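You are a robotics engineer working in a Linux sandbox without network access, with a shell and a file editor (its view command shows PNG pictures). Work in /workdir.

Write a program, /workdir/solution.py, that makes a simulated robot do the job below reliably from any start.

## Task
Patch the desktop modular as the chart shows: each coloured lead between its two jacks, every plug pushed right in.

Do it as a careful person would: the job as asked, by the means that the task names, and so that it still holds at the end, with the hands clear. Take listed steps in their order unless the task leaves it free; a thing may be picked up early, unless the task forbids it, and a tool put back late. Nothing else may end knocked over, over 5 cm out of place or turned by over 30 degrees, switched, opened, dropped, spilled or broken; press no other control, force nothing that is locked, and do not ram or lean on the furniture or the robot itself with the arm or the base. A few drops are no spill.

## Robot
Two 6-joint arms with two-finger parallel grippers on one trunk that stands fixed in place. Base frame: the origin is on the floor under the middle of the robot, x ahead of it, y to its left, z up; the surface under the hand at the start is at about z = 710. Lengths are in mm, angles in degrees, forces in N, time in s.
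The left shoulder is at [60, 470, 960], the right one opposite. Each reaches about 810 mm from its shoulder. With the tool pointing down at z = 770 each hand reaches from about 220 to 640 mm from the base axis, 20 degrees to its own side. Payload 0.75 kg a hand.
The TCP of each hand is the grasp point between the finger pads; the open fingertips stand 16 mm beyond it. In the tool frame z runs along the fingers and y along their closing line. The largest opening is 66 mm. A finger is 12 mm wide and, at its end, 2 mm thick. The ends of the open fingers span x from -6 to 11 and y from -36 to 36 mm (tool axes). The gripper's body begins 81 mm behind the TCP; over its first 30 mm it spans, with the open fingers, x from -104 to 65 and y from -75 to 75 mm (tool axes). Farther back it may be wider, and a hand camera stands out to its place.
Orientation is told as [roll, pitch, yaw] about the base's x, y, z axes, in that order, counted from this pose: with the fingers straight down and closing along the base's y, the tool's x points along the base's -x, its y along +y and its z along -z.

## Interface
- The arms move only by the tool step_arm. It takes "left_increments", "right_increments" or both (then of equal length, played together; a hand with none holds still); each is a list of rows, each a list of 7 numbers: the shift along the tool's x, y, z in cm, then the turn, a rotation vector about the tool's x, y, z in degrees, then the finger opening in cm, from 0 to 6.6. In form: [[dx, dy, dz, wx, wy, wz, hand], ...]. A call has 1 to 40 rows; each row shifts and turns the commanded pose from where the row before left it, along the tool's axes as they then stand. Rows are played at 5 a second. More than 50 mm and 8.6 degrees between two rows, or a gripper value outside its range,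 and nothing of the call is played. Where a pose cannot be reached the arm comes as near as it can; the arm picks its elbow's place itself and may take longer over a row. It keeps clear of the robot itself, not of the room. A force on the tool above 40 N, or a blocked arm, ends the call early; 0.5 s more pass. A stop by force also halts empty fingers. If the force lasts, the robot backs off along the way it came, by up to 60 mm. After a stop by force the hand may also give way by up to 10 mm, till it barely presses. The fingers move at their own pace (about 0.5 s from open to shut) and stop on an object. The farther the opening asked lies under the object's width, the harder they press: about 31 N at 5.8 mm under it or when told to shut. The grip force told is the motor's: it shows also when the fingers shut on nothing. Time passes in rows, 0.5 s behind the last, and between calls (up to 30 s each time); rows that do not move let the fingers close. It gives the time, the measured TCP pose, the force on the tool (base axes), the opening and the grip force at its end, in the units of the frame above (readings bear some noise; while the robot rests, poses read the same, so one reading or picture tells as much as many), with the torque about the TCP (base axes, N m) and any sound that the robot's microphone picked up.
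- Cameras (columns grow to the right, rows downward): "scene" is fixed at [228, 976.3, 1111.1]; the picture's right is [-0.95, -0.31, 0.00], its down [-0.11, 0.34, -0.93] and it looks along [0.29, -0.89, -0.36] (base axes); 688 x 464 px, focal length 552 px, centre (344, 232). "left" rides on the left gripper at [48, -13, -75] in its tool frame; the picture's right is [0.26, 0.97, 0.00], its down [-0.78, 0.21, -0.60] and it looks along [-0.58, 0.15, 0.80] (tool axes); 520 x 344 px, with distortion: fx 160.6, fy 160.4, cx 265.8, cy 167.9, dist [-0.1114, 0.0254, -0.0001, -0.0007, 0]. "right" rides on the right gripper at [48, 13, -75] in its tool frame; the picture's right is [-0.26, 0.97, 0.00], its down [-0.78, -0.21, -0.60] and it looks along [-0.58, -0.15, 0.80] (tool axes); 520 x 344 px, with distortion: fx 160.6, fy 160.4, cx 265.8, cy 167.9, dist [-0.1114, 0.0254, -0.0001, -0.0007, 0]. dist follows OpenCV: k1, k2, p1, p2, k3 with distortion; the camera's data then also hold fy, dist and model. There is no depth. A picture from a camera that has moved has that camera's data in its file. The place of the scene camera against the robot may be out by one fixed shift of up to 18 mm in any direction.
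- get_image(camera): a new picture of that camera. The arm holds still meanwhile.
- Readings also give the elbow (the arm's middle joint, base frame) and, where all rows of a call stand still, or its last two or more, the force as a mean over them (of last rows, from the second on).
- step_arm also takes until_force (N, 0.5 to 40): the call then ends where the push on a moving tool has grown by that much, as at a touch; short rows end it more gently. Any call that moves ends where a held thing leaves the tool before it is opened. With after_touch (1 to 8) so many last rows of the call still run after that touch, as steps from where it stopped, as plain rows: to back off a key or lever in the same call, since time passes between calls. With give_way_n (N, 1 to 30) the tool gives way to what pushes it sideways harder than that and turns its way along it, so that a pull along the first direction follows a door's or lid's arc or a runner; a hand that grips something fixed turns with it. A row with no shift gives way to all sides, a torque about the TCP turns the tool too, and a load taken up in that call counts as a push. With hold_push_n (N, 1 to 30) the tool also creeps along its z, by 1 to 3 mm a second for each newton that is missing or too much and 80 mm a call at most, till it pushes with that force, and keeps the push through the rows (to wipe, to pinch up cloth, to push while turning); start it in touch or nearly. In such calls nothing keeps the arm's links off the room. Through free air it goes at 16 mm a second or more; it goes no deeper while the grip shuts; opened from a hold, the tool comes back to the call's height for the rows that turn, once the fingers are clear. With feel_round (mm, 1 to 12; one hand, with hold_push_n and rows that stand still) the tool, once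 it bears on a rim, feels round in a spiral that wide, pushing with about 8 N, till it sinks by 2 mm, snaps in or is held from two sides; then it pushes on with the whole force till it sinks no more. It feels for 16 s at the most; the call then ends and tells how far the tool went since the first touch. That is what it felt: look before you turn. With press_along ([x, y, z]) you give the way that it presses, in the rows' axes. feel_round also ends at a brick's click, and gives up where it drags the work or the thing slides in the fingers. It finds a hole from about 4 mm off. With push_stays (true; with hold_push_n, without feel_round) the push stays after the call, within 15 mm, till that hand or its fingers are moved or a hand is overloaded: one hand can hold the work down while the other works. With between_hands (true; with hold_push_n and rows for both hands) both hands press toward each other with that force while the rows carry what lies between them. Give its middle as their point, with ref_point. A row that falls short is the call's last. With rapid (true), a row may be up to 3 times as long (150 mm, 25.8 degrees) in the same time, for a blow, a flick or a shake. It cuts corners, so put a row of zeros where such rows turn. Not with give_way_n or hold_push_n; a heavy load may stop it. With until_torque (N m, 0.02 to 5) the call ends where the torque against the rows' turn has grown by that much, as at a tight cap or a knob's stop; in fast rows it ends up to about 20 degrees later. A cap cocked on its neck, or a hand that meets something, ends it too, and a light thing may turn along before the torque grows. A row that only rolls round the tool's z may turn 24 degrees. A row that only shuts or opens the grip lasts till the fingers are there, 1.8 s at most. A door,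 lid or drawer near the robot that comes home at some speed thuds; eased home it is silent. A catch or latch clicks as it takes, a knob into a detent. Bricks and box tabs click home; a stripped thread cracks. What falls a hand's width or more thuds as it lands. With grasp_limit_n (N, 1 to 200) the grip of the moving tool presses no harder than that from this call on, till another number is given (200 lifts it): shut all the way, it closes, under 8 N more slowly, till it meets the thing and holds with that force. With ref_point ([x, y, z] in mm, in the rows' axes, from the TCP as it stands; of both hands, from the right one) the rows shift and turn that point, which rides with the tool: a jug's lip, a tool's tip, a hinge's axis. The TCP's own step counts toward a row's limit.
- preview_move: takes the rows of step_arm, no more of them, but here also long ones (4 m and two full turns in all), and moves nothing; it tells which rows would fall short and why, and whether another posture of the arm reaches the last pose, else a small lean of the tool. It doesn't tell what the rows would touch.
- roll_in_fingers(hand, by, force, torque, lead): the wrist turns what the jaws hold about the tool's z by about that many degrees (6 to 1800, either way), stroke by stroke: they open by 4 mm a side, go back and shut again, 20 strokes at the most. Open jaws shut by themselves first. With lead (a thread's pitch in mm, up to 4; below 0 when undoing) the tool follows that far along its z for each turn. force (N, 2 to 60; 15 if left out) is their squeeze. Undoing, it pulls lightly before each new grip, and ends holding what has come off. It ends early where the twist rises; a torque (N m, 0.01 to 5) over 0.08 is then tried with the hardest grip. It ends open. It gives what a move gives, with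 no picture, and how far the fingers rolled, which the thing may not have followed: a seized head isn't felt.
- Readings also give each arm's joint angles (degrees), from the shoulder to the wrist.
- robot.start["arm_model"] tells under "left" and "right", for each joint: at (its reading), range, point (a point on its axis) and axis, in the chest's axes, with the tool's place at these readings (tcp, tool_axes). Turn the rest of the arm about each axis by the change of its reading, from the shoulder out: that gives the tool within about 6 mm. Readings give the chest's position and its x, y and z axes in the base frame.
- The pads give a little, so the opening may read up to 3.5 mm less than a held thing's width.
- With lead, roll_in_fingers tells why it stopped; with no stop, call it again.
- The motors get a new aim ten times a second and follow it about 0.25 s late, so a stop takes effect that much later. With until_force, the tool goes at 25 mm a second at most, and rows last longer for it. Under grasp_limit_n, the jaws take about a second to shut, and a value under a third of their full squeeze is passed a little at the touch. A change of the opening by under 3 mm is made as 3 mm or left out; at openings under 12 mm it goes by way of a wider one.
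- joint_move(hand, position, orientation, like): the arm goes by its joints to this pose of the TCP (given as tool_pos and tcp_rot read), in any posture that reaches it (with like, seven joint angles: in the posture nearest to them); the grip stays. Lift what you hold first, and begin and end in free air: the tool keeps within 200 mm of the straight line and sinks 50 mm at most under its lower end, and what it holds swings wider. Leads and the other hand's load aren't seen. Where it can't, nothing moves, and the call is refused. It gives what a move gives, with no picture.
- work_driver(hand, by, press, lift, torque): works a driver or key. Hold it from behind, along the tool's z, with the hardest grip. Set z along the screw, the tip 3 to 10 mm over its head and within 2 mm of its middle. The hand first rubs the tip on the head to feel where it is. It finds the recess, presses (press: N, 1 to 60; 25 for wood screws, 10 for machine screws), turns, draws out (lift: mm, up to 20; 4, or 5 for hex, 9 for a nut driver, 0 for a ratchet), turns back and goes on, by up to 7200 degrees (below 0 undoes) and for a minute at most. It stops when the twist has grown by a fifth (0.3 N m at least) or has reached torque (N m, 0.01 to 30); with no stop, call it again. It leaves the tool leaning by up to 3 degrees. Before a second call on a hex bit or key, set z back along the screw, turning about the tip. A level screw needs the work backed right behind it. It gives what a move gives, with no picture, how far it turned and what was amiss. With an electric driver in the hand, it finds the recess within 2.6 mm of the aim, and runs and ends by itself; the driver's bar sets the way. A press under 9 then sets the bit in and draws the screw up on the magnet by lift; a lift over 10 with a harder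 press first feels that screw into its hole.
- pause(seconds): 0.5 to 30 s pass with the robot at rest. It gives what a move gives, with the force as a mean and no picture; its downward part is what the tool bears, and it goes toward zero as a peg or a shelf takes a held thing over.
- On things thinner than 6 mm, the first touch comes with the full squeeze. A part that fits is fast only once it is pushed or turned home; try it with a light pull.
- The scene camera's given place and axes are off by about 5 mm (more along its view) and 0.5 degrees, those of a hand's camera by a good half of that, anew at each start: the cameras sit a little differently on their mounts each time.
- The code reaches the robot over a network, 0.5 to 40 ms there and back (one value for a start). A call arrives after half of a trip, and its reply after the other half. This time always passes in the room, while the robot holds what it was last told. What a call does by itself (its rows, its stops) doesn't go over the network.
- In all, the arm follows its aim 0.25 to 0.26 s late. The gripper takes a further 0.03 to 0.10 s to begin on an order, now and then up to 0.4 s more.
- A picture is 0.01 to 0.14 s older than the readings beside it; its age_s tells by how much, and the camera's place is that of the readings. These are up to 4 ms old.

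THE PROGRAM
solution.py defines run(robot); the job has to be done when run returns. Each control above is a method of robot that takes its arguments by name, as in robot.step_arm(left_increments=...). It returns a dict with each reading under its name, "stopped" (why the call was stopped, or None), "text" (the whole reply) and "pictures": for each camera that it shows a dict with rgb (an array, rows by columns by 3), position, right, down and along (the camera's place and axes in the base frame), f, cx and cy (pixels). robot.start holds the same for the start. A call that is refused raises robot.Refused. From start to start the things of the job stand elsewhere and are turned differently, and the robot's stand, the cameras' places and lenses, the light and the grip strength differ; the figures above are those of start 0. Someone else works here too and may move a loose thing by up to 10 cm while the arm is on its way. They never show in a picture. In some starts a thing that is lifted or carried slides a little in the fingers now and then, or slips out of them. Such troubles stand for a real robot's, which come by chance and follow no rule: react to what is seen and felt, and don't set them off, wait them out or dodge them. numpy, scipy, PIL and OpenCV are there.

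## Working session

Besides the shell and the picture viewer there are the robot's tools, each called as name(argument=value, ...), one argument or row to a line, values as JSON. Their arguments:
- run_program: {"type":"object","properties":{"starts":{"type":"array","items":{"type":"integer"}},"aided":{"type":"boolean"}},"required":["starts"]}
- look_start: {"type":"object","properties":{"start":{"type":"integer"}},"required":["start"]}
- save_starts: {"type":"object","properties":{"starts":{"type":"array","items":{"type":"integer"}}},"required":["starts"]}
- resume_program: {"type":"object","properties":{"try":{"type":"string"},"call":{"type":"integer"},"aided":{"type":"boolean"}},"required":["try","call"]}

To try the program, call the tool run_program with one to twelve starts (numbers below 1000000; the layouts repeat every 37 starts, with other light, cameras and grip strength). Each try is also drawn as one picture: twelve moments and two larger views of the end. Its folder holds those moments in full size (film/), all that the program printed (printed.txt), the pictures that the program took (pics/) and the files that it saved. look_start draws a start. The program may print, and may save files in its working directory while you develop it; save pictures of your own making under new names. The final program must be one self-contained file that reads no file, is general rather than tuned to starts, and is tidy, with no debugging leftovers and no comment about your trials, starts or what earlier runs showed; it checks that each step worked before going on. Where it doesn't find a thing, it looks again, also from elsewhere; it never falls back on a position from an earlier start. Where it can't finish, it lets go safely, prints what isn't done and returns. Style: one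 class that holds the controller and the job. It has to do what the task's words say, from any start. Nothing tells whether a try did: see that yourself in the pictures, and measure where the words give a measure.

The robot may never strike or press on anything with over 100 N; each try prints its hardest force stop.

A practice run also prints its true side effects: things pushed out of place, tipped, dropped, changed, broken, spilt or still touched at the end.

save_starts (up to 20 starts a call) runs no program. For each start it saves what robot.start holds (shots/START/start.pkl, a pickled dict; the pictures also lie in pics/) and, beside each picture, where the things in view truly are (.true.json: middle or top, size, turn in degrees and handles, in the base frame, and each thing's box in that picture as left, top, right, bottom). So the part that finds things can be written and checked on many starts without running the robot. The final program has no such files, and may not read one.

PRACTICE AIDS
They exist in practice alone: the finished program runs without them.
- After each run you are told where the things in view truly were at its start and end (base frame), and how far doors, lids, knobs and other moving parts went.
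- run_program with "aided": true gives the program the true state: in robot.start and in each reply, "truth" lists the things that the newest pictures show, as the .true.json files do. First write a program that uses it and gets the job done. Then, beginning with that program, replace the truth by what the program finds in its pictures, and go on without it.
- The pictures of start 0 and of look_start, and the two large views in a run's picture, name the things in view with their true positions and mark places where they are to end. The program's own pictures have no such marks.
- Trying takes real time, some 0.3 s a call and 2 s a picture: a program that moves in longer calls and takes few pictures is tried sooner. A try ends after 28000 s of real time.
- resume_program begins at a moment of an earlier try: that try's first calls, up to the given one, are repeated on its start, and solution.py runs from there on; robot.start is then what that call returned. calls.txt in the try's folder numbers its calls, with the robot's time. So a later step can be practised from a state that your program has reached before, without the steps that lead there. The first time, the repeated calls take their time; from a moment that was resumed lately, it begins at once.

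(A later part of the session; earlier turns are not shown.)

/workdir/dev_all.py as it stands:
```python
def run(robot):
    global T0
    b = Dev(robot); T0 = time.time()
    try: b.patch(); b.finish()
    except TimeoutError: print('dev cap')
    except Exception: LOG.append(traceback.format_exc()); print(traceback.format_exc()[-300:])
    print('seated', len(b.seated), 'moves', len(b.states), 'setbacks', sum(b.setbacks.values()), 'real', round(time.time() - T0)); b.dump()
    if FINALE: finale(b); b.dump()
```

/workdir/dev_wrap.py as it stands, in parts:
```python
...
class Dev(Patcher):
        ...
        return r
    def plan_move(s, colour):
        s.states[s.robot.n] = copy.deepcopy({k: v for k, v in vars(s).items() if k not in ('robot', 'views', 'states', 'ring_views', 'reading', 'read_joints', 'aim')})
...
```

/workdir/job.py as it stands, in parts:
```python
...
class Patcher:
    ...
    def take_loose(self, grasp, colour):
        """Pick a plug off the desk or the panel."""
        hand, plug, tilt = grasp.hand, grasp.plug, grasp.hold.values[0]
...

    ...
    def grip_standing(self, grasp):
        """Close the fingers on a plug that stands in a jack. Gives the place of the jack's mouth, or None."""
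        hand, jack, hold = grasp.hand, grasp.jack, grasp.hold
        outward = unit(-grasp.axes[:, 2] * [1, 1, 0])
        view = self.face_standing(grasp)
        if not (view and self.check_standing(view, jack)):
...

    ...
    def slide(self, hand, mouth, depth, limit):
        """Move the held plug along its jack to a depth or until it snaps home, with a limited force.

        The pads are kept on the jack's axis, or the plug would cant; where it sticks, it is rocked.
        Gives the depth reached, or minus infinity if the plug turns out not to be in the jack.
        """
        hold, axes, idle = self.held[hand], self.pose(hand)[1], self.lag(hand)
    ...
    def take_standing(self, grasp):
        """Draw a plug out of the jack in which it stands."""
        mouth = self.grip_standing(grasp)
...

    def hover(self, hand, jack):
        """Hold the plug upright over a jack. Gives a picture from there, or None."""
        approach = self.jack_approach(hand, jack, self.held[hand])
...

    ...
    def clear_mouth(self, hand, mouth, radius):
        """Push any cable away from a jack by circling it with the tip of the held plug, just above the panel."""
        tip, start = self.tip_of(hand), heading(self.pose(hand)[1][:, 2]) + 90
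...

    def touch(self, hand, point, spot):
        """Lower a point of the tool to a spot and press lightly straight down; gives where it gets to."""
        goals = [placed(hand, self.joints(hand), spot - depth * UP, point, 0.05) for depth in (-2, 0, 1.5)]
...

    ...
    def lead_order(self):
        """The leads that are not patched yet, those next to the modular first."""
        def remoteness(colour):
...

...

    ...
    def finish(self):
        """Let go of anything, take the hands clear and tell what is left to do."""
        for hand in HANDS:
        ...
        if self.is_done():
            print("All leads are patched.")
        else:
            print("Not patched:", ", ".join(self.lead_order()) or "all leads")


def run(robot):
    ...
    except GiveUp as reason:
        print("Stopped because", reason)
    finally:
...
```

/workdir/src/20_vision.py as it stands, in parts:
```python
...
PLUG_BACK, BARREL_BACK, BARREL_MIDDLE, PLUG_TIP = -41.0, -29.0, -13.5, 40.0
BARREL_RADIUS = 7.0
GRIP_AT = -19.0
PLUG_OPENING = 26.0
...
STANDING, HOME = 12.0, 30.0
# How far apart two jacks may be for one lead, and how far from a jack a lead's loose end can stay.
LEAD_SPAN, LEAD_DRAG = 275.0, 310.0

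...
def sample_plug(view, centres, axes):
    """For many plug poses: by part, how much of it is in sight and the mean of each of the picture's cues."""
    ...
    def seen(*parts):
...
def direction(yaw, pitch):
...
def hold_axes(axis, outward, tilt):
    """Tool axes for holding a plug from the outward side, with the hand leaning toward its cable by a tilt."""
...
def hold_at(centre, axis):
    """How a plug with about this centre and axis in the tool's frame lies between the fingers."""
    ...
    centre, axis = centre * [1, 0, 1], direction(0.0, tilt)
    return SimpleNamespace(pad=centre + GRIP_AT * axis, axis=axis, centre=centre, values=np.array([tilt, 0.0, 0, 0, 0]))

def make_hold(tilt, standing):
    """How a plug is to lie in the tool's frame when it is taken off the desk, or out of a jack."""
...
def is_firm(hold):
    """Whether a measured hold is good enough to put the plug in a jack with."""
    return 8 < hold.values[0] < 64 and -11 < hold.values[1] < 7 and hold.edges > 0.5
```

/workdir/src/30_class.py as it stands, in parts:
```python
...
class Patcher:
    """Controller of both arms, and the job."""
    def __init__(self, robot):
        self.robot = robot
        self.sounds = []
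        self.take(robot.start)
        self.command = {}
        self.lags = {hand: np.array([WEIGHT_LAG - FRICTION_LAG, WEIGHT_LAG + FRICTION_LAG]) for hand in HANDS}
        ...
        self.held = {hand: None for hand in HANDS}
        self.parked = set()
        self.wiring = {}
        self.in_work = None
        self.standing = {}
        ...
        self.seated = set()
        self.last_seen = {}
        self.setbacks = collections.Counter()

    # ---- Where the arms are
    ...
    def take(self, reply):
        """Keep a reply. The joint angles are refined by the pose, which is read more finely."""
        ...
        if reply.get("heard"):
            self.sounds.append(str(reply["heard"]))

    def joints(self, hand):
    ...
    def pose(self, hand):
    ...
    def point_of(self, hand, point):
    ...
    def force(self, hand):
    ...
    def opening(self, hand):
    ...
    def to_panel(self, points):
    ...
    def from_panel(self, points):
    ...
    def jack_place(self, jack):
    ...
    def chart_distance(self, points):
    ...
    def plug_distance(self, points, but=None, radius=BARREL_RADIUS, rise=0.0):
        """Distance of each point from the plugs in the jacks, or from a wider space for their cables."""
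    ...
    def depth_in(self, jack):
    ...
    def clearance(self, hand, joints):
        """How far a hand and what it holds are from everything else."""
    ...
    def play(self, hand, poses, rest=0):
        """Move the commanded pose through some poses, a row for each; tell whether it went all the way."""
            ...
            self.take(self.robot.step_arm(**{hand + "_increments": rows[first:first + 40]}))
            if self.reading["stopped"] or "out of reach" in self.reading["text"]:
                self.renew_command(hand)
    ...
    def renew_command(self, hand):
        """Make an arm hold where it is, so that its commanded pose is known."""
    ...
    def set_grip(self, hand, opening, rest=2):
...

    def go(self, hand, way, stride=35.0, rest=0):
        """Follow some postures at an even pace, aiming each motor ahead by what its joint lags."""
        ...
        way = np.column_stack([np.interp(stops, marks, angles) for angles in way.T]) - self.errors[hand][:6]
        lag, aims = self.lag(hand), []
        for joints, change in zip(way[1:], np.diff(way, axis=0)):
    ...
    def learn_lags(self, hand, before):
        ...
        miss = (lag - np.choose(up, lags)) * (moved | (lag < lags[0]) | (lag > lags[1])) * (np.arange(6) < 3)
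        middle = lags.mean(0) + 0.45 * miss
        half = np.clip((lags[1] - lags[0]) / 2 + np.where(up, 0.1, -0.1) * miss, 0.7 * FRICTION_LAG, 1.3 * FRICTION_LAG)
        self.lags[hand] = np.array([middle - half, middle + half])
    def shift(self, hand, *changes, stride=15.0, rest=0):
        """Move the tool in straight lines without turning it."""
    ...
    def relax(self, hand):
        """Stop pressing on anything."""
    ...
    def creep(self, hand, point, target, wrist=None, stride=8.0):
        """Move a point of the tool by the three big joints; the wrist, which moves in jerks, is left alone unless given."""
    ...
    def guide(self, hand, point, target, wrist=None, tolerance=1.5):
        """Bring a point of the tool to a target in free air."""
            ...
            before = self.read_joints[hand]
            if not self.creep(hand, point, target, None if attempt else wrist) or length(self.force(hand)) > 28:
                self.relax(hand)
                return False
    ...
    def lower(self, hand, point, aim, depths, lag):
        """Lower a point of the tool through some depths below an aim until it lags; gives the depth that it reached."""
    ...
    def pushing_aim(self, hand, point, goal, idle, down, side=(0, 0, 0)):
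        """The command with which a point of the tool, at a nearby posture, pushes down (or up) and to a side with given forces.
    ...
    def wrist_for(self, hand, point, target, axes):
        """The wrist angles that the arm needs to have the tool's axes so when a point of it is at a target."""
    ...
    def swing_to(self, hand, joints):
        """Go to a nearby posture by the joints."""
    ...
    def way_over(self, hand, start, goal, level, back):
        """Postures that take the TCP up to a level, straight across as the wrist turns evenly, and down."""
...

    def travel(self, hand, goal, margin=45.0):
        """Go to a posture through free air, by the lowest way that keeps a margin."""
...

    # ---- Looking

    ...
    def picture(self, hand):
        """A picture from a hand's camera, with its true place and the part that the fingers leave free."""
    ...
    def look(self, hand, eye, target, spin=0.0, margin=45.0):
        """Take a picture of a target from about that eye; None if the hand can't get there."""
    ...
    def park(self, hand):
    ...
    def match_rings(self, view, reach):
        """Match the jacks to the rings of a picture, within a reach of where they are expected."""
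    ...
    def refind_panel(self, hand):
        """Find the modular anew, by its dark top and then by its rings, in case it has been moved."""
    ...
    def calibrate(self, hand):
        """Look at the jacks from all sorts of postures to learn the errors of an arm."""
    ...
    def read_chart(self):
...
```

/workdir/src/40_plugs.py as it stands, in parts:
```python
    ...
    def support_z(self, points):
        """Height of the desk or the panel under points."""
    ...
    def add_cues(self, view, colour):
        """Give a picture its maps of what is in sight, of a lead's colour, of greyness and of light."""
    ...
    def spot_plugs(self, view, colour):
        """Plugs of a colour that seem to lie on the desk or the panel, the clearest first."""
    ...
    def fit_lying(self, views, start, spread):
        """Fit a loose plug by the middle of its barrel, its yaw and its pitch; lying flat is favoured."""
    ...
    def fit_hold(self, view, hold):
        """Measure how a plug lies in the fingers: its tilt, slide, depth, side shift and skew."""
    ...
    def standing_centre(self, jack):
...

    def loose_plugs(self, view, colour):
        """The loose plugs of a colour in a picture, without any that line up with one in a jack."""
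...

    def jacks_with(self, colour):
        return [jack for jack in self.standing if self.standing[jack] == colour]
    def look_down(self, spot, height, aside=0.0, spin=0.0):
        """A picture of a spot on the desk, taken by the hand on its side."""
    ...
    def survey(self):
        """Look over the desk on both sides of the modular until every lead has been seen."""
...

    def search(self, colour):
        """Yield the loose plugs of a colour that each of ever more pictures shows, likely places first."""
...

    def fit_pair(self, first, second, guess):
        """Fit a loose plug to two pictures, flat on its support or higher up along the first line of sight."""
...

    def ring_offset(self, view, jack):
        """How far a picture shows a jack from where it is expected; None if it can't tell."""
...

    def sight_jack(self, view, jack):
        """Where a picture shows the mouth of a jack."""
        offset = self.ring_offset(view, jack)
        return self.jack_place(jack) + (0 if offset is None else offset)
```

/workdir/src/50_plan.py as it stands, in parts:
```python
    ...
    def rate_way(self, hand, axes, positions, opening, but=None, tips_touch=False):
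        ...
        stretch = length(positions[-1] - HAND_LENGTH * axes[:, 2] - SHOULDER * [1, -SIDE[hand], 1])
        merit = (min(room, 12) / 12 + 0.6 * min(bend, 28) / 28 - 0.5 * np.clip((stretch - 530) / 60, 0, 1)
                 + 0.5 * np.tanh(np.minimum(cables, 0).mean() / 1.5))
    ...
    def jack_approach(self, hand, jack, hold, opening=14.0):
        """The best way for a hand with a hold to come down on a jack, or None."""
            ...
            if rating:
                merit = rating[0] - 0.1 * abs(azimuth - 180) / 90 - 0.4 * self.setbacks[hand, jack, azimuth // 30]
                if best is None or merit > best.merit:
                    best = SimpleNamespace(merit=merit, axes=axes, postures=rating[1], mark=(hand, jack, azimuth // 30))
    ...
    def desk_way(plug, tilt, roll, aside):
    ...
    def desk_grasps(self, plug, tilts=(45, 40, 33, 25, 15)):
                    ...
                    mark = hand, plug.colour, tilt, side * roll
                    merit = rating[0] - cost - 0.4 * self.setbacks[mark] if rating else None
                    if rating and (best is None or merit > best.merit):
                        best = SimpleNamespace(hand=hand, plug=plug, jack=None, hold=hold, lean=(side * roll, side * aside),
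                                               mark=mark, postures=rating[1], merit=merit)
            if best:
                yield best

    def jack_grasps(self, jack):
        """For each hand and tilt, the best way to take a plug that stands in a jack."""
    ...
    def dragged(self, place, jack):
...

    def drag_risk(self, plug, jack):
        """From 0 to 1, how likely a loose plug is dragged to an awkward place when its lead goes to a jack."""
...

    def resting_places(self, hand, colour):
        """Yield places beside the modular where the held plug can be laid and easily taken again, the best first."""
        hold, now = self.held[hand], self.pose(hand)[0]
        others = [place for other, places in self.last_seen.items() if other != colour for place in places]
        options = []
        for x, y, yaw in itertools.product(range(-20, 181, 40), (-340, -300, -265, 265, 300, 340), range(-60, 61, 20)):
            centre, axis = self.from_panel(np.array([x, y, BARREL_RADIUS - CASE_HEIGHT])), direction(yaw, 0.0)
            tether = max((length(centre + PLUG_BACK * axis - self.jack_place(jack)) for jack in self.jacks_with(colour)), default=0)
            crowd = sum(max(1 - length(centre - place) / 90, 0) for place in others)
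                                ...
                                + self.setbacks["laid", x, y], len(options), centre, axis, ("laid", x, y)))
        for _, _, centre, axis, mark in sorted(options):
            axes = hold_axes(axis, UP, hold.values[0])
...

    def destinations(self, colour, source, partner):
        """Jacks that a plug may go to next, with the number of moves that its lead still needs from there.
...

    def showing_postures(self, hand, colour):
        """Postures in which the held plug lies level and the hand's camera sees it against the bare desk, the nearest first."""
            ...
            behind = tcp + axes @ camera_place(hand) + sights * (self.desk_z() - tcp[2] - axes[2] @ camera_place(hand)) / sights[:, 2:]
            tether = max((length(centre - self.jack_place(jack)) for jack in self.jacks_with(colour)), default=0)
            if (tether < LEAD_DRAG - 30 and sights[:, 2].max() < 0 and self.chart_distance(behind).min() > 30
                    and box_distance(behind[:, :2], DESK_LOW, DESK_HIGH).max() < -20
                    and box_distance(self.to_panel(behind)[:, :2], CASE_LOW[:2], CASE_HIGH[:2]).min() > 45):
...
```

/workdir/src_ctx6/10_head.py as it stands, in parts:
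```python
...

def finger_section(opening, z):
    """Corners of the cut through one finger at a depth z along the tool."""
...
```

```bash
cd /workdir && XY=1 ./lg2.sh 028_start17 300 400 | cut -c1-1100; XY=1 ./lg2.sh 028_start23 235 440 | cut -c1-1100; grep -h "slide 4 " runs/028_start0/log.txt | head -3
```

```text
 left tilt 33 ((0, 0), [583 256 717] yaw 34 s 1.58)) m 0.8), (3, 2)); L [0.1 1.3 -2]; C([31.2 -0.2 1.3 -0.1 0.2] p 0.73 m 0.86 e 0.81); ring 10 [-0.3 0.2 0]; T [0.4 0.2 -4.1]; slide 7 8:1(0.3,0.6); slide 12 10:1(0.6,0.3) 11:2(0.5,0.7) 13:6(0.1,1.1); slide 37 13:1(0.1,0.9) 15:7(0.4,0.7) 17:8(0.8,0.7) 18:9(1.3,1.2) 20:11(1.2,1.3) 21:13(1.4,1.2) 28~17(1.3,1.1) SNAP; M (3, 2)[] -> (-5.00, 0.85);
334 orange:  right tilt 36 (0, 2) m 1.3), (5, 0)); M (0, 2)[] -> (-2.00, 0.06); refind_panel [429.2 -30.2 744.3 2.5] -> True; grip_standing -> None; take_standing -> False;
344 orange:  right tilt 36 (0, 2) m 1.3), (5, 0)); M (0, 2)[] -> (7.00, 0.84); STOP step_arm 8 (right hand): FORCE 40 N; slide 4 23:-1(-0.1,0.3) 22:-5(-0.1,0.6) 21~-8(0.3,-0.4) 20:-9(0.4,-0.4) 20~-15(0.1,-0.5) 17~-18(0.4,-0.8) 17:-19(1.0,-1.1) 16~-26(0.7,-1.2); take_standing -> False;
368 orange:  right tilt 36 (0, 2) m 1.3), (5, 0)); M (0, 2)[] -> (7.50, 0.77); STOP step_arm 8 (right hand): FORCE 40 N; slide 4 22:-1(0.2,-0.1) 21:-6(-0.2,-0.0) 20:-7(-0.0,0.2) 17~-13(1.7,-0.1) 17:-14(1.6,0.1) 11~-22(3.7,2.2); take_standing -> False;
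388 orange:  right tilt 36 (0, 2) m 1.2), (5, 0)); M (0, 2)[] -> (15.50, 0.61); slide 4 11:-1(0.1,0.1) 4:-2(0.9,0.1) -1:-1(1.1,-0.3);
 right tilt 45 ((0, 0), [528 -391 716] yaw 351 s 1.79)) m 1.4), (4, 0)); L [-0.4 -0.9 -3.4]; C([46 -0.2 1.1 0.7 -1] p 0.87 m 0.62 e 0.76); ring 3 [-0.2 0.1 0]; T [2.1 -1.1 -3.2]; slide 7 7:1(1.9,-0.9) 10:3(1.9,-1.0); slide 12 11:1(2.1,-0.5) 12:6(2.3,-0.6) 18~10(1.2,-0.7); slide 37 18:1(0.9,-0.4) 19:6(1.1,-0.3) 20~9(0.9,-0.0) 21~12(1.3,-0.1) 21~16(1.1,0.8) 27~18(1.4,0.0) 28:14(1.3,0.6) 29~18(2.3,0.1) 29~22(2.4,0.2); M (4, 0)[(757, 1)] -> (3.50, 0.86);
269 green:  right tilt 54 (4, 0) m 1.4), (4, 0)); M (4, 0)[(757, 1)] -> (4.00, 0.85); slide 37 26:1(0.2,0.1) 26~8(0.6,-0.4) 26~10(0.7,-0.5) 26~14(0.7,-0.5) 27~17(0.8,-0.5) 27~20(0.9,-0.4) 27~24(1.0,-0.4); M (4, 0)[(758, 1)] -> (4.50, 0.86);
293 green:  right tilt 33 ((0, 0), [582 -319 716] yaw 341 s 1.77)) m 0.8), (0, 2)); L [0.1 1.2 -1.5]; C([40.6 4.9 0.1 0.1 0.2] p 0.82 m 0.58 e 0.90); C([40.3 5.4 0.3 -0.1 -0.7] p 0.89 m 0.83 e 0.89); ring 6 [0.1 -0.3 0]; T [0.8 -0.3 -3]; slide 7 3:1(2.2,0.1) 4:5(3.1,-1.1); guide miss [-0.1 -3.6 -7.4]; enter_jack (0, 2) q [75 44 72 -58 47 92] -> None; C([40.7 5.1 -0.1 0 -0.6] p 0.90 m 0.88 e 0.89); ring 3 [0.5 -0.4 0]; T [1.3 -0.4 -3.5]; slide 7 6:1(3.6,-0.5) 10:1(3.1,-1.5); slide 12 12:1(2.9,-1.3) 13:2(2.9,-1.2); slide 37 13:1(3.0,-1.1) 15:4(3.0,-1.0) 15:2(3.0,-1.0) 15:6(2.9,-1.1) 16~8(2.4,-1.7) 17~11(2.6,-1.9) 20:11(2.9,-1.2) 20:10(3.0,-1.1) 21~13(3.1,-1.4) 21~16(2.9,-1.4) 22~18(2.9,-1.6) 22~21(2.9,-1.7); M (0, 2)[(765, 1)] -> (11.00, 0.82);
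352 green:  left tilt 54 (0, 2) m 1.6), (0, 2)); M (0, 2)[(765, 1)] -> (10.50, 0.88); slide 37 19:1(0.4,-0.5) 20~8(0.4,-0.4) 21~10(0.5,-0.6) 22~13(0.2,-0.6) 25:12(-0.0,-0.8) 27:13(0.1,-0.4) 31:16(-0.1,-0.5) SNAP; M (0, 2)[(754, 1)] -> (0.00, 0.90);
371 green:  right tilt 54 (4, 0) m 1.4), (4, 0)); M (4, 0)[(758, 0)] -> (2.00, 0.85); slide 4 28:-1(0.0,0.1) 28~-8(-0.5,-0.4) 27~-11(-0.4,-0.5) 26:-12(-0.5,-0.3) 26~-19(-0.5,-0.5) 25~-23(-0.5,-0.6) 23~-26(-0.2,-1.6); take_standing -> False;
391 green:  right tilt 54 (4, 0) m 1.4), (4, 0)); M (4, 0)[(763, 1)] -> (7.50, 0.77); slide 37 22:1(0.2,0.2) 24~7(0.1,-1.0) 25:7(0.3,-0.9) 29~12(0.2,-0.5) 32:9(0.4,-0.6) SNAP; M (4, 0)[(754, 0)] -> (-1.50, 0.88);
407 red:  right tilt 45 ((0, 0), [645 -370 716] yaw 25 s 1.55)) m 1.1), (3, 0)); L [1.5 -1.1 -3.5]; C([45.6 1.3 1.8 0.1 -1.2] p 0.86 m 0.88 e 0.89); ring 2 [0.3 0.5 0]; T [1 1.5 3.5]; T [0.1 -2 -0.6]; slide 7 2:1(-0.2,-2.2) 2:5(-0.2,-1.9); enter_jack (3, 0) q [60 38 84 -51 63 109] -> None; C([42.6 0.6 1.5 0.1 -1.6] p 0.93 m 0.88 e 0.87);
536  slide 4 9:-1(0.2,-0.2) 5:-6(0.5,-0.7) -1:-3(0.6,-0.2)
711  slide 4 30:-1(0.2,-0.4) 30:-6(0.1,-0.4) 14~-9(3.3,6.6) 10:-3(0.4,0.6) 9:-3(-0.9,-0.8) 4:-5(2.1,0.0) -3:-7(2.4,-0.2)
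```

```bash
cd /workdir && grep -n -A22 "def cable_by" src_ctx6/*.py | cut -d- -f3- | head -40; grep -n "cable_by" src_ctx6/*.py | cut -c1-200; cat t_v.py; python3 t_v.py 028_start23:244 028_start23:266 028_start23:273 028_start23:373 028_start23:393 027_start17:176 027_start17:191 027_start17:195 027_start17:307 027_start27:283 027_start3:219 028_start18:134
```

```text
src_ctx6/40_plugs.py:195:    def cable_by(self, view, mouth):
        """The nearest point of a cable that seems to lie by a jack's mouth and the direction across it, or None."""
        tints = self.tints(view)
        painted = (length(tints) > 0.27) & (view.rgb.max(-1) > 30) & (view.free > 0)
        painted = painted.astype(np.uint8)
        hold, (tcp, axes) = self.held[view.hand], view.tool
        plugs = [(self.standing_centre(jack), -UP) for jack in self.standing] + [(tcp + axes @ hold.centre, axes @ hold.axis)]
        for (centre, axis), (back, front, radius) in itertools.product(plugs, ((-36, 14, 9.0), (14, 42, 4.2))):
            corners = on_plugs(view, centre[None], axis[None], block((back, front), (-radius, radius), (-radius, radius)))[0]
            if (centre - view.position) @ view.axes[:, 2] > 45:
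                cv2.fillConvexPoly(painted, cv2.convexHull(corners.astype(np.int32)), 0)
        grid = level_grid(mouth - 18, mouth + 18, mouth[2] + CABLE_RADIUS)
        parts, _ = ndimage.label(pick_up(painted.astype(np.float32), project(view, grid)) > 0.6)
        distances = np.where(parts > 0, length((grid - mouth)[..., :2]), np.inf)
        if np.sum(distances < 7.5) < 5:
            return None
        points = grid[(parts == parts.flat[distances.argmin()]) & (distances < 17)]
        spreads, ways = np.linalg.eigh(np.cov(points[:, :2].T))
        width, extent = np.sqrt(12 * np.abs(spreads))
        if not (width < 9 and extent > 14):
            return None
        across = np.append(ways[:, 0], 0)
        offset = (points.mean(0) - mouth) @ across
src_ctx6/40_plugs.py:195:    def cable_by(self, view, mouth):
src_ctx6/60_job.py:187:            cable = self.cable_by(view, mouth)
import sys
from dl import *
ims=[];lab=[]
for a in sys.argv[1:]:
    run,n=a.split(':'); b,V=load(run); v=min(V,key=lambda v:abs(v.n-int(n))); px(v)
    im=(255*(v.rgb[...,::-1]/255)**0.65).astype(np.uint8)[40:240,150:390]; S=2.2; im=cv2.resize(im,None,fx=S,fy=S,interpolation=cv2.INTER_CUBIC)
    P=lambda p:tuple(np.round((p-[150,40]+0.5)*S-0.5).astype(int))
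    if getattr(v,'hold',None) is not None:
        h=v.hold; tcp,ax=v.tool; c=tcp+ax@h.centre
        for p in on_plugs(v,c[None],(ax@h.axis)[None],(INSIDE+OUTSIDE)/2)[0]: cv2.circle(im,P(p),1,(0,0,255),-1)
    for p in np.clip(project(v,b.from_panel(JACK_PLACES)),-999,999): cv2.circle(im,P(p),2,(0,255,0),-1)
    ims.append(im); lab.append(f'{run[9:]}:{v.n}')
cv2.imwrite('v.png',montage(ims,3,1,lab))
```

View /workdir/v.png

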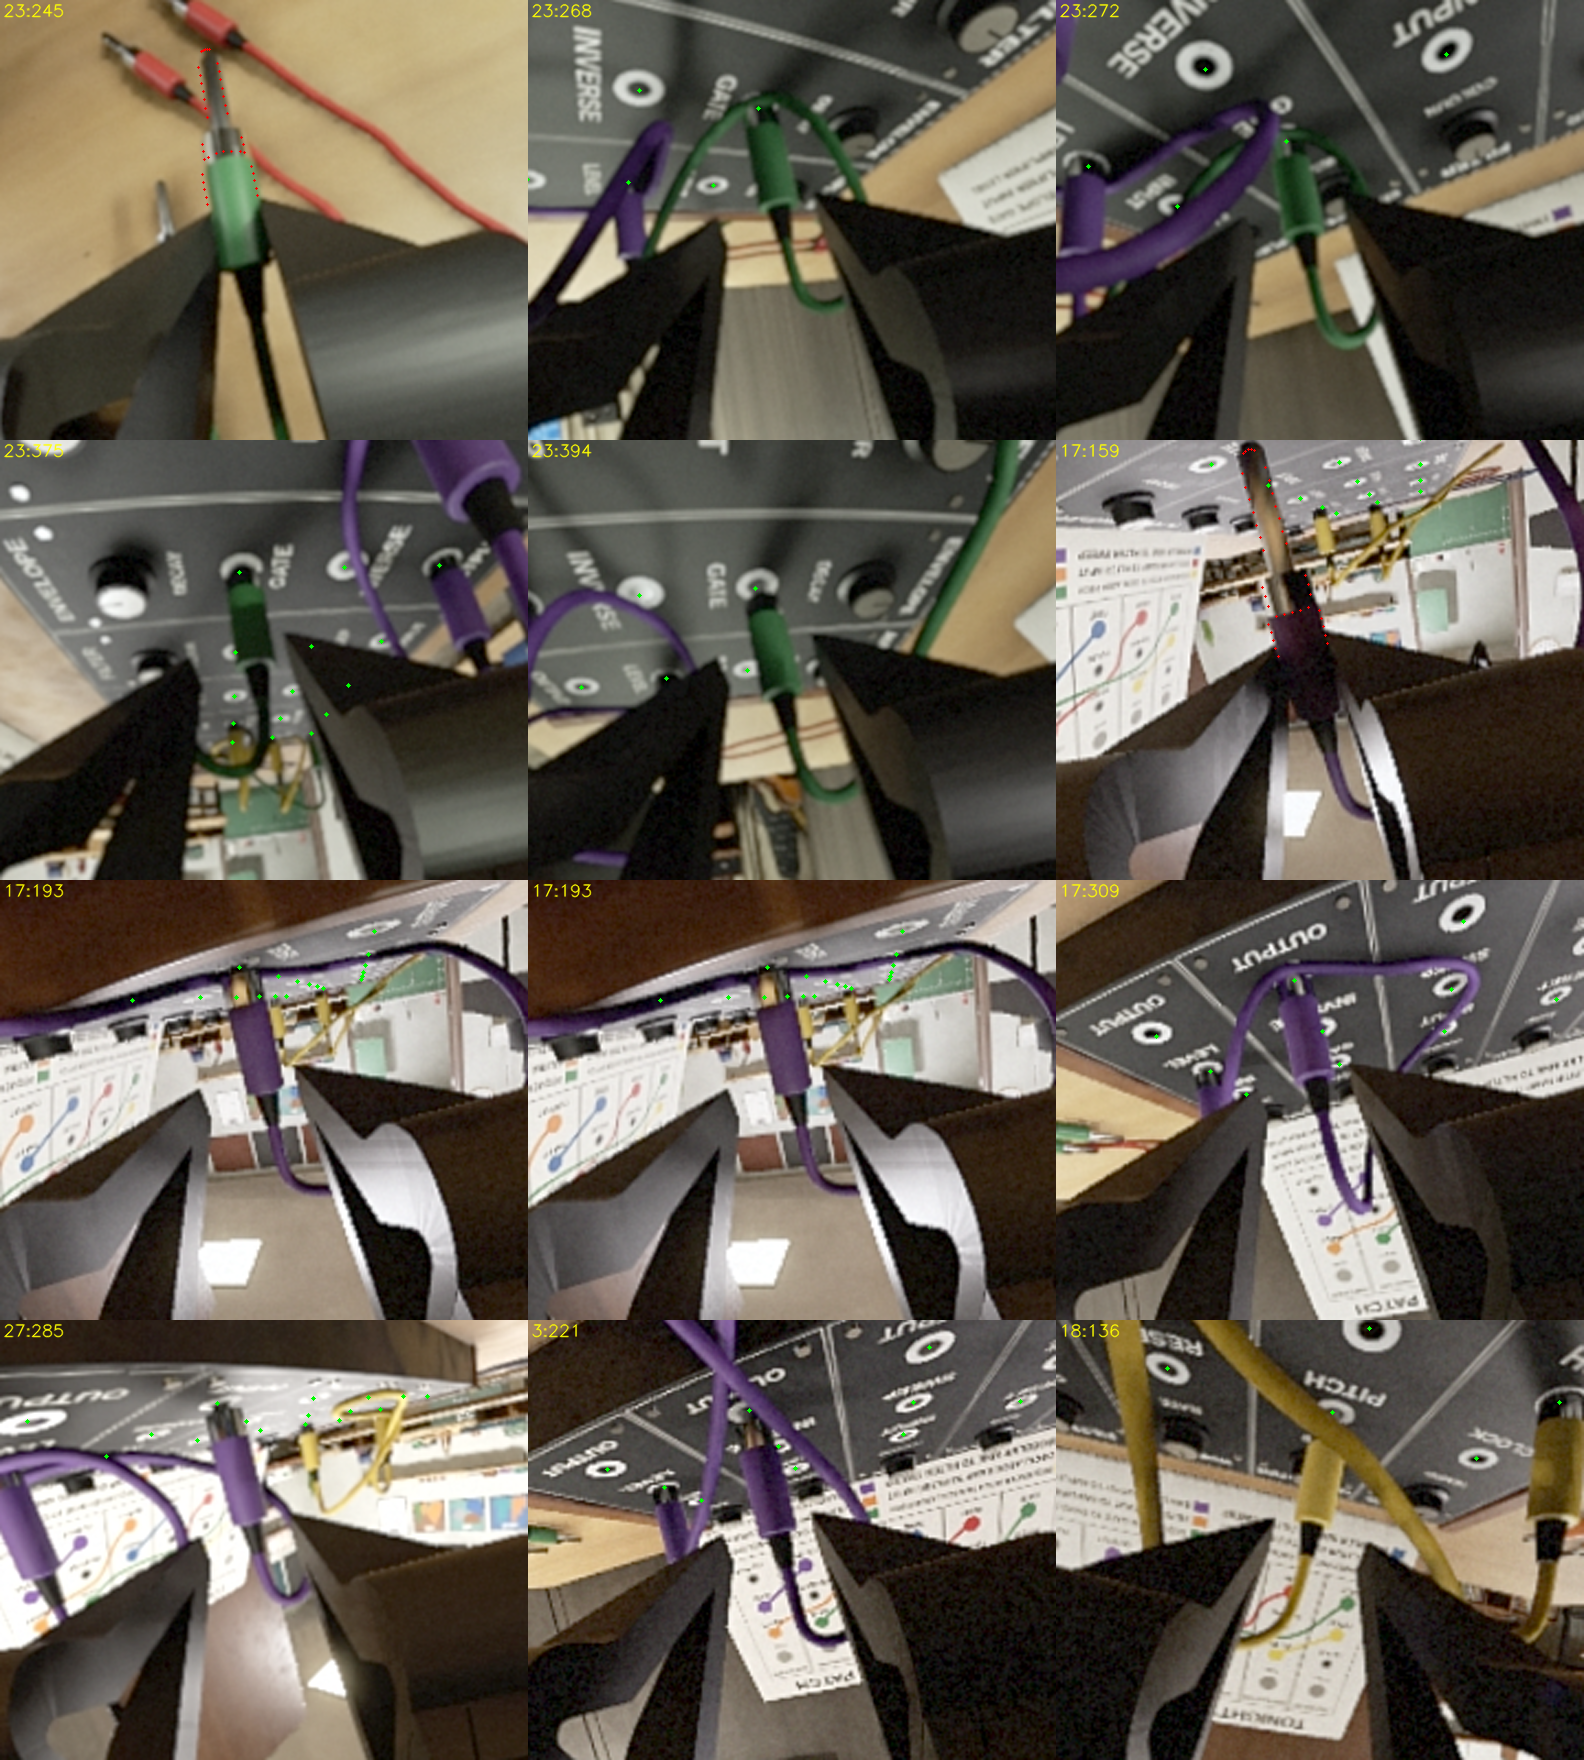

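```bash
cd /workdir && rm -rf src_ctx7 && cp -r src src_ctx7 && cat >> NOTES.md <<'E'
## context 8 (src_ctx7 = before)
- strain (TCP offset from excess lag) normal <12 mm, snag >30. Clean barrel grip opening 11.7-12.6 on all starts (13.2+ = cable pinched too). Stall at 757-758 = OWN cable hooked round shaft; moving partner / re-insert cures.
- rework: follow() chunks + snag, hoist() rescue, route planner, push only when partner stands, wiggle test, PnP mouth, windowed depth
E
python3 - <<'E'
import re
def sub(f,a,b,n=1):
    s=open(f).read(); assert s.count(a)>=1,(f,a); open(f,'w').write(s.replace(a,b) if n==0 else s.replace(a,b,n))
def between(f,a,b,new):
    s=open(f).read(); i=s.index(a); j=s.index(b,i) if b else len(s); open(f,'w').write(s[:i]+new+s[j:])

f='src/20_vision.py'
sub(f,'''# How far apart two jacks may be for one lead, and how far from a jack a lead's loose end can stay.
LEAD_SPAN, LEAD_DRAG = 275.0, 310.0''','''# How far apart a lead's plugs may be, and how near its loose end is dragged when the other end goes to a jack.
LEAD_SPAN, LEAD_DRAG = 275.0, 245.0
# The merit of a grasp or an approach with nothing in its way.
FULL_MERIT = 1.6''')
sub(f,'''    return SimpleNamespace(pad=centre + GRIP_AT * axis, axis=axis, centre=centre, values=np.array([tilt, 0.0, 0, 0, 0]))''',
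'''    return SimpleNamespace(pad=centre + GRIP_AT * axis, axis=axis, centre=centre, values=np.array([tilt, 0.0, 0, 0, 0]),
                           paint=1.0, edges=1.0)''')
sub(f,'''    """Whether a measured hold is good enough to put the plug in a jack with."""
    return 8 < hold.values[0] < 64 and -11 < hold.values[1] < 7 and hold.edges > 0.5''','''    """Whether a hold is good enough to put the plug in a jack with."""
    return 8 < hold.values[0] < 64 and -11 < hold.values[1] < 7 and hold.paint > 0.2 and hold.edges > 0.5''')

f='src/10_head.py'
sub(f,'''def finger_section(''','''def paced(hand, way, stride):
    """Postures along a way, evenly spaced and at most a stride apart."""
    poses = [forward(hand, joints) for joints in way]
    marks = np.cumsum([0] + [1e-6 + rows_needed(*pair, stride, stride / 5 if stride < 3 else 7) for pair in zip(poses, poses[1:])])
    stops = np.linspace(0, marks[-1], int(marks[-1]) + 2)
    return np.column_stack([np.interp(stops, marks, angles) for angles in np.transpose(way)])


def finger_section(''')
sub(f,'stride / 5 if stride < 3 else 7','7')

f='src/30_class.py'
sub(f,'''        self.sounds = []
        self.take(robot.start)''','''        self.sounds = []
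        self.halted = self.popped = False
        self.take(robot.start)''')
sub(f,'''        self.parked = set()
''','''        self.parked = set()
        self.snagged = set()
''')
sub(f,'''        self.last_seen = {}
''','''        self.last_seen = {}
        self.failed_picks = collections.defaultdict(list)
''')
sub(f,'''            self.sounds.append(str(reply["heard"]))''','''            self.sounds.append(str(reply["heard"]))
            self.popped |= "pop" in self.sounds[-1]''')
sub(f,'''            if self.reading["stopped"] or "out of reach" in self.reading["text"]:''','''            self.halted = bool(self.reading["stopped"])
            if self.halted or "out of reach" in self.reading["text"]:''')
between(f,'    def go(self','        lag, aims = self.lag','''    def strain(self, hand):
        """How far something holds the tool off its aim, beyond what weight and friction account for."""
        joints, lag = self.read_joints[hand], self.lag(hand)
        excess = lag - np.clip(lag, WEIGHT_LAG - FRICTION_LAG, WEIGHT_LAG + FRICTION_LAG)
        return length(forward(hand, joints + excess)[0] - forward(hand, joints)[0])

    def go(self, hand, way, stride=35.0, rest=0):
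        """Follow some postures at an even pace, aiming each motor ahead by what its joint lags."""
        way = paced(hand, [self.joints(hand), *way], stride) - self.errors[hand][:6]
''')
sub(f,'''        middle = lags.mean(0) + 0.45 * miss
''','''        middle = np.clip(lags.mean(0) + 0.45 * miss, WEIGHT_LAG - 0.5 - FRICTION_LAG, WEIGHT_LAG + 0.5 + FRICTION_LAG)
''')
sub(f,'''            if not self.creep(hand, point, target, None if attempt else wrist) or length(self.force(hand)) > 28:
''','''            moved = self.creep(hand, point, target, None if attempt else wrist)
            if not moved or length(self.force(hand)) > 28 or self.strain(hand) > 16:
''')
between(f,'    def travel(self','    # ---- Looking','''    def follow(self, hand, way):
        """Follow some postures through free air. Where a cable may catch, go in stretches, and turn back if one does."""
        stride = 25 if self.held[hand] else 35
        way = paced(hand, [self.joints(hand), *way], stride / 3)
        places = np.array([forward(hand, joints)[0] for joints in way])
        from_plugs = self.plug_distance(places[:1])[0] < 120
        done = 0
        while done < len(way) - 1:
            wary = self.standing and (self.held[hand] or from_plugs and length(places[done] - places[0]) < 250)
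            beyond = np.nonzero(length(places[done:-3] - places[done]) > 80)[0]
            end = done + beyond[0] if wary and len(beyond) else len(way) - 1
            went = self.go(hand, way[done + 1:end + 1], stride, rest=2 * (end == len(way) - 1))
            if self.halted or wary and self.strain(hand) > 16:
                self.snagged.add(hand)
                self.go(hand, way[np.abs(way - self.joints(hand)).sum(1).argmin()::-1], stride)
                return False
            if not went:
                return False
            done = end
        return True

    def travel(self, hand, goal, margin=45.0):
        """Go to a posture through free air, by the lowest way that keeps a margin. A snagged plug is not carried far."""
        for attempt in range(3):
            start = self.joints(hand)
            if hand in self.snagged and self.held[hand] and length(forward(hand, goal)[0] - self.pose(hand)[0]) > 60:
                return False
            ways = [self.way_over(hand, start, goal, level, back)
                    for level, back in ((0, 0), (860, 0), (900, 0), (900, 50), (940, 0), (950, 70), (1000, 40), (1060, 80))]
            rooms = [min(margin + 20 * attempt, *(self.clearance(hand, joints) for joints in way)) for way in ways]
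            if max(rooms) < 10:
                return False
            went = self.follow(hand, ways[int(np.argmax(rooms))] + [goal])
            if went and (np.abs(self.joints(hand) - goal).max() < 8 or self.swing_to(hand, goal)):
                return True
            if hand in self.snagged and not self.held[hand]:
                self.snagged.remove(hand)
                self.shift(hand, -50 * self.pose(hand)[1][:, 2])
        return False

''')

f='src/40_plugs.py'
between(f,'    def loose_plugs(','    def jacks_with','''    def misses_at(self, plug):
        """How often a plug could not be picked up where it seems to lie."""
        return sum(length(place - plug.centre) < 20 for place in self.failed_picks[plug.colour])

    def loose_plugs(self, view, colour):
        """The loose plugs of a colour in a picture, without any that line up with one in a jack."""
        stands = [self.standing_centre(jack) - BARREL_MIDDLE * UP for jack in self.jacks_with(colour)]
        return [plug for plug in self.spot_plugs(view, colour) if self.misses_at(plug) < 4
                and all(length(np.cross(unit(plug.middle - view.position), stand - view.position)) > 14 for stand in stands)]

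''')
between(f,'    def search(','    def fit_pair','''    def search(self, colour, thorough):
        """Yield the loose plugs of a colour that each of ever more pictures shows, likely places first.

        Short of a thorough search, it looks only near where they were, and not among the cables on the panel.
        """
        hints = self.last_seen.get(colour, [])
        anchors = hints or [self.jack_place(jack) for jack in self.jacks_with(colour)]
        spots = [(x, self.panel[1] + y * side, spin) for side in (1, -1) for x, y, spin in
                 ((620, 290, 0), (600, 480, 0), (480, 300, 0), (460, 480, 0), (340, 320, -90), (720, 380, 0),
                  (560, 100, 0), (400, 100, 0), (310, 100, -90))[:9 if thorough else 5]]
        spots.sort(key=lambda spot: min((length(anchor[:2] - spot[:2]) for anchor in anchors), default=0))
        for x, y, spin in [(*hint[:2], 0) for hint in hints[:1]] + spots[:None if thorough else 2]:
            view = self.look_down((x, y), 260, spin=spin)
            plugs = [plug for plug in (self.loose_plugs(view, colour) if view else ())
                     if self.support_z(plug.middle) < self.panel[2] or thorough and plug.score > 1.1]
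            if plugs:
                yield view, plugs

    def find_plugs(self, colour, thorough):
        """The loose plugs of a lead, each seen from two sides."""
        wanted = 2 - len(self.jacks_with(colour))
        for first, guesses in self.search(colour, thorough):
            for aside in (90, -90):
                second = self.look_down(guesses[0].centre, 200, aside)
                if second is None:
                    continue
                self.add_cues(second, colour)
                plugs = [self.fit_pair(first, second, guess) for guess in guesses[:wanted + 1]]
                plugs = sorted((plug for plug in plugs if plug), key=lambda plug: -plug.score)[:wanted]
                if plugs:
                    self.last_seen[colour] = [plug.centre for plug in plugs]
                    return plugs
        return []

''')
between(f,'    def ring_offset(',None,'''    def sight_jack(self, view, jack):
        """Where a picture shows the mouth of a jack, going by the rings around it; None if it can't tell."""
        if not self.match_rings(view, 9):
            return None
        place = self.jack_place(jack)
        rings = self.from_panel(JACK_PLACES[view.jacks]) - place

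        def misses(error):
            pixels = project(view, place + error[:3] + rings @ turn(error[3:]).T)
            return np.concatenate([(pixels - view.pixels).ravel() / 0.5, error / (3, 3, 2.5, 0.4, 0.4, 0.4)])

        error = least_squares(misses, np.zeros(6), loss="soft_l1").x
        return place + error[:3] if length(error[:2]) < 7 else None

    def measure_standing(self, view, jack, mouth):
        """How deep a picture shows the plug in a jack, near the depth that it is thought to have, and how clearly."""
        self.add_cues(view, self.standing[jack])
        depths = self.depth_in(jack) + np.arange(-7, 5.1, 0.5)
        centres = mouth + (PLUG_TIP - depths[:, None]) * UP
        sight, paint, _, _ = sample_plug(view, centres, np.tile(-UP, (len(depths), 1)))
        best = np.argmax(sight["barrel"] * (paint["barrel"] - 0.33 * paint["collar"] - 0.33 * paint["relief"]))
        return depths[best], sight["barrel"][best] * (paint["barrel"][best] - 0.5 * paint["by barrel"][best])

''')

f='src/50_plan.py'
sub(f,'''- 0.5 * np.clip((stretch - 530) / 60, 0, 1)''','''- np.clip((stretch - 500) / 90, 0, 1) ** 2''')
sub(f,'''                merit = rating[0] - 0.1 * abs(azimuth - 180) / 90 - 0.4 * self.setbacks[hand, jack, azimuth // 30]
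''','''                merit = (rating[0] - 0.1 * abs(azimuth - 180) / 90 - 0.4 * self.setbacks[hand, jack, azimuth // 30]
                         - 0.25 * self.setbacks[hand, jack])
''')
sub(f,'''                    merit = rating[0] - cost - 0.4 * self.setbacks[mark] if rating else None
''','''                    merit = rating[0] - cost - 0.3 * self.setbacks[mark] if rating else None
''')
sub(f,'''            if best:
                yield best
''','''            if best:
                best.merit -= 0.4 * self.misses_at(plug)
                yield best
''')
between(f,'    def drag_risk(','    def resting_places','''    def drag_risk(self, place, jack):
        """From 0 to 1, how likely a loose plug is dragged to an awkward place when its lead goes to a jack."""
        if length((place - self.jack_place(jack))[:2]) < LEAD_DRAG - 30:
            return 0.0
        place = self.dragged(place, jack)
        beside_case = box_distance(self.to_panel(place)[:2], CASE_LOW[:2], CASE_HIGH[:2])
        return float(np.clip((120 - min(beside_case, self.chart_distance(place))) / 80, 0, 1))

    def crowding(self, place, colour):
        """How much the other leads' loose plugs are in the way at a place."""
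        return sum(max(1 - length(place - other) / 90, 0)
                   for name, others in self.last_seen.items() if name != colour for other in others)

    def landing_place(self, hand, colour):
        """A free place on a hand's side of the modular for the hanging end of a lead."""
        def cost(place):
            return (2 * self.crowding(place, colour) + max(100 - self.chart_distance(place + [40, 0, 0]), 0) / 30
                    + abs(place[0] - 530) / 150 + abs(self.to_panel(place)[1]) / 100)

        places = [self.from_panel(np.array([x, y * SIDE[hand], BARREL_RADIUS - CASE_HEIGHT]))
                  for x in range(20, 221, 20) for y in (315, 340, 365)]
        return min(places, key=cost)

    def tether(self, place, colour):
        """How far a place is from the jack in which a lead has a plug."""
        return max((length(place - self.jack_place(jack)) for jack in self.jacks_with(colour)), default=0)

''')
sub(f,'''        others = [place for other, places in self.last_seen.items() if other != colour for place in places]
        options''','''        options''')
between(f,'            tether = max((length(centre + PLUG_BACK','        for _, _, centre, axis, mark','''            if (self.tether(centre + PLUG_BACK * axis, colour) < LEAD_SPAN and centre[0] > 400
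                    and self.chart_distance(centre + PLUG_TIP * axis) > 35):
                cost = 3 * self.crowding(centre, colour) + length(centre - now) / 300 + abs(yaw) / 100 - abs(y) / 150
                options.append((cost + self.setbacks["laid", x, y], len(options), centre, axis, ("laid", x, y)))
''')
between(f,'    def destinations(','    def showing_postures','')
between(f,'            tether = max((length(centre - self','                    and box_distance(behind[:, :2]','''            if (self.tether(centre, colour) < LEAD_SPAN and sights[:, 2].max() < 0 and self.chart_distance(behind).min() > 30
''')
between(f,'    def plan_move(',None,'''    def span(self, jack, other):
        return length(self.jack_place(jack) - self.jack_place(other))

    def rate_jacks(self, colour):
        """The cost for each hand of a visit to each jack, and of all moves from each jack to each of a lead's own.

        A move without any trouble costs 1.
        """
        visits = collections.defaultdict(lambda: np.inf)
        for hand, jack in itertools.product(HANDS, JACKS):
            holds = [make_hold(tilt, True) for tilt in (46, 36) if self.standing.get(jack, colour) == colour]
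            approach = next(filter(None, (self.jack_approach(hand, jack, hold, PLUG_OPENING) for hold in holds)), None)
            if approach:
                visits[hand, jack] = FULL_MERIT - approach.merit
        routes = collections.defaultdict(lambda: np.inf)
        for target, other in itertools.permutations(self.wiring[colour]):
            routes[target, target] = 0.0
            stops = [jack for jack in JACKS if jack == target or jack not in self.standing and 0 < self.span(jack, other) < LEAD_SPAN]
            for hand in HANDS * 2:
                onward = 1 + min(visits[hand, stop] + routes[stop, target] for stop in stops)
                for jack in set(JACKS) - self.seated:
                    routes[jack, target] = min(routes[jack, target], visits[hand, jack] + onward)
        return visits, routes

    def cost_after(self, colour, jack, partner, visits, routes):
        """The cost of the moves that a lead still needs with one plug in a jack.

        Its partner is the jack in which the other plug stands, or the place where that lies.
        """
        costs = []
        for target, other in itertools.permutations(self.wiring[colour]):
            if isinstance(partner, tuple):
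                span = self.span(jack, partner)
                rest = routes[partner, other] + (span / LEAD_SPAN) ** 2 / 4 if span < LEAD_SPAN else np.inf
            else:
                hand = "left" if self.to_panel(partner)[1] > 0 else "right"
                rest = 1 + 2 * self.drag_risk(partner, jack) + min(visits[hand, stop] + routes[stop, other] for stop in JACKS
                                                                   if 0 < self.span(stop, jack) < LEAD_SPAN)
            costs.append(routes[jack, target] + rest + self.span(jack, target) / 2000)
        return min(costs)

    def best_move(self, colour, choices):
        """The cheapest move among some choices, or None.

        A choice has the grasps of one plug, its partner (None if the lead is to be hoisted) and a surcharge.
        """
        best, ratings = None, self.rate_jacks(colour)
        for grasps, partner, surcharge in choices:
            for hand in {grasp.hand for grasp in grasps}:
                end = self.landing_place(hand, colour) if partner is None else partner
                jacks = [jack for jack in JACKS if jack not in self.standing or partner is None and jack == grasps[0].jack]
                options = [(surcharge + self.cost_after(colour, jack, end, *ratings) + FULL_MERIT - grasp.merit, jack, grasp)
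                           for jack in jacks for grasp in grasps if grasp.hand == hand]
                for cost, jack, grasp in sorted(options, key=lambda option: option[0]):
                    approach = cost < (best.cost if best else np.inf) and self.jack_approach(hand, jack, grasp.hold)
                    if approach and (best is None or cost + FULL_MERIT - approach.merit < best.cost):
                        best = SimpleNamespace(grasp=grasp, jack=jack, hoist=partner is None,
                                               cost=cost + FULL_MERIT - approach.merit)
        return best

    def plan_move(self, colour):
        """The best next move for a lead: a grasp, the jack to take the plug to, and whether to hoist the lead on the way.

        No plug is pushed home while the other end is loose: by a plug that just stands, the lead can still be hoisted.
        """
        jacks = self.jacks_with(colour)
        if set(jacks) == set(self.wiring[colour]):
            moves = [SimpleNamespace(grasp=grasp, jack=jack, hoist=False, cost=self.setbacks["push", jack] - grasp.merit / 4)
                     for jack in jacks if jack not in self.seated for grasp in self.jack_grasps(jack)]
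            return min(moves, key=lambda move: move.cost, default=None)
        if len(jacks) == 2:
            return self.best_move(colour, [(list(self.jack_grasps(jack)), other, 0) for jack, other in itertools.permutations(jacks)
                                           if jack not in self.wiring[colour]])
        hoists = self.setbacks["hoist", colour]
        may_hoist = bool(jacks) and jacks[0] not in self.seated and hoists < 4
        plugs = self.find_plugs(colour, thorough=not may_hoist)
        grasps = [[grasp for grasp in self.desk_grasps(plug) if not may_hoist or grasp.merit > 0.35 - 0.4 * hoists] for plug in plugs]
        if jacks:
            choices = [(some, jacks[0], 0) for some in grasps]
        else:
            choices = [(some, None, HOIST_COST) for some in grasps]
            choices += [(grasps[k], plugs[1 - k].centre, FULL_MERIT - max(grasp.merit for grasp in grasps[1 - k]))
                        for k in range(2) if len(plugs) == 2 and grasps[1 - k]]
        move = self.best_move(colour, choices)
        if not move and not may_hoist:
            grasps = [grasp for plug in plugs for grasp in self.desk_grasps(plug, (33, 18, 3, -15, -30))]
            move = grasps and SimpleNamespace(grasp=max(grasps, key=lambda grasp: grasp.merit), jack=None, hoist=not jacks)
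        return move or self.best_move(colour, [(list(self.jack_grasps(jack)), None, 0) for jack in jacks])

    def spare_jacks(self, hand, colour, source):
        """Free jacks in which the held plug could stand, the one that it came from first."""
        merits = {}
        for jack in JACKS:
            if jack not in self.standing and self.tether(self.jack_place(jack), colour) < LEAD_SPAN:
                approach = self.jack_approach(hand, jack, self.held[hand])
                if approach:
                    merits[jack] = approach.merit + (jack == source) - length(self.jack_place(jack) - self.pose(hand)[0]) / 500
        return sorted(merits, key=merits.get, reverse=True)
''')
sub('src/20_vision.py','FULL_MERIT = 1.6','FULL_MERIT = 1.6\nHOIST_COST = 0.5')
E
cat > src/60_job.py <<'E'

    # ---- Handling plugs

    def travel_to_any(self, hand, postures):
        self.park(OTHER[hand])
        now = self.joints(hand)
        return any(self.travel(hand, posture) for posture in sorted(postures, key=lambda q: np.abs(q - now).sum()))

    def has_barrel(self, hand):
        return 10.5 < self.opening(hand) < 15.5

    def close_on(self, hand, centre, axis, fussy):
        """Shut the fingers on a plug and note how it lies in them; gives the width of what they met.

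        They open again if that isn't a barrel or, when fussy, if they seem to pinch a cable with it.
        """
        self.set_grip(hand, 0.0, rest=4)
        width = self.opening(hand)
        if 11.2 < width < 13.0 or self.has_barrel(hand) and not fussy:
            tcp, axes = self.pose(hand)
            self.held[hand] = hold_at((centre - tcp) @ axes, axis @ axes)
        else:
            self.let_go(hand)
        return width

    def let_go(self, hand):
        self.set_grip(hand, PLUG_OPENING, rest=3)
        self.held[hand] = None
        self.snagged.discard(hand)

    def view_in_colour(self, hand, colour):
        view = self.picture(hand)
        self.add_cues(view, colour)
        return view

    def measure_hold(self, hand, colour):
        self.held[hand] = self.fit_hold(self.view_in_colour(hand, colour), self.held[hand])
        return self.held[hand]

    def inspect_hold(self, hand, colour):
        """Take the held plug to where it is seen well, if its lead allows, and measure anew how it lies in the fingers."""
        for postures in itertools.islice(self.showing_postures(hand, colour), 3):
            if self.has_barrel(hand) and self.travel_to_any(hand, postures):
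                self.measure_hold(hand, colour)
                break

    def holds_well(self, hand):
        return self.has_barrel(hand) and is_firm(self.held[hand])

    def take_loose(self, grasp, colour):
        """Pick a plug off the desk or the panel."""
        hand, plug, tilt = grasp.hand, grasp.plug, grasp.hold.values[0]
        self.grip[hand] = PLUG_OPENING
        if not self.travel_to_any(hand, grasp.postures):
            return False
        plug = self.fit_lying([self.view_in_colour(hand, colour)], plug.values, (5, 5, 0, 4, 0))
        if plug.score < 0.8 or length(plug.centre - grasp.plug.centre) > 14:
            return False
        hold, axes, positions = self.desk_way(plug, tilt, *grasp.lean)
        aim = positions[-1] + axes @ hold.pad
        if self.guide(hand, hold.pad, aim + 18 * UP, self.wrist_for(hand, hold.pad, aim, axes), 2.0):
            if (self.guide(hand, hold.pad, aim + 8 * UP, tolerance=2.0)
                    and self.lower(hand, hold.pad, aim, (-1, 2, 4), 2.2) > -6):
                if grasp.lean[0]:
                    self.set_grip(hand, 17.0)
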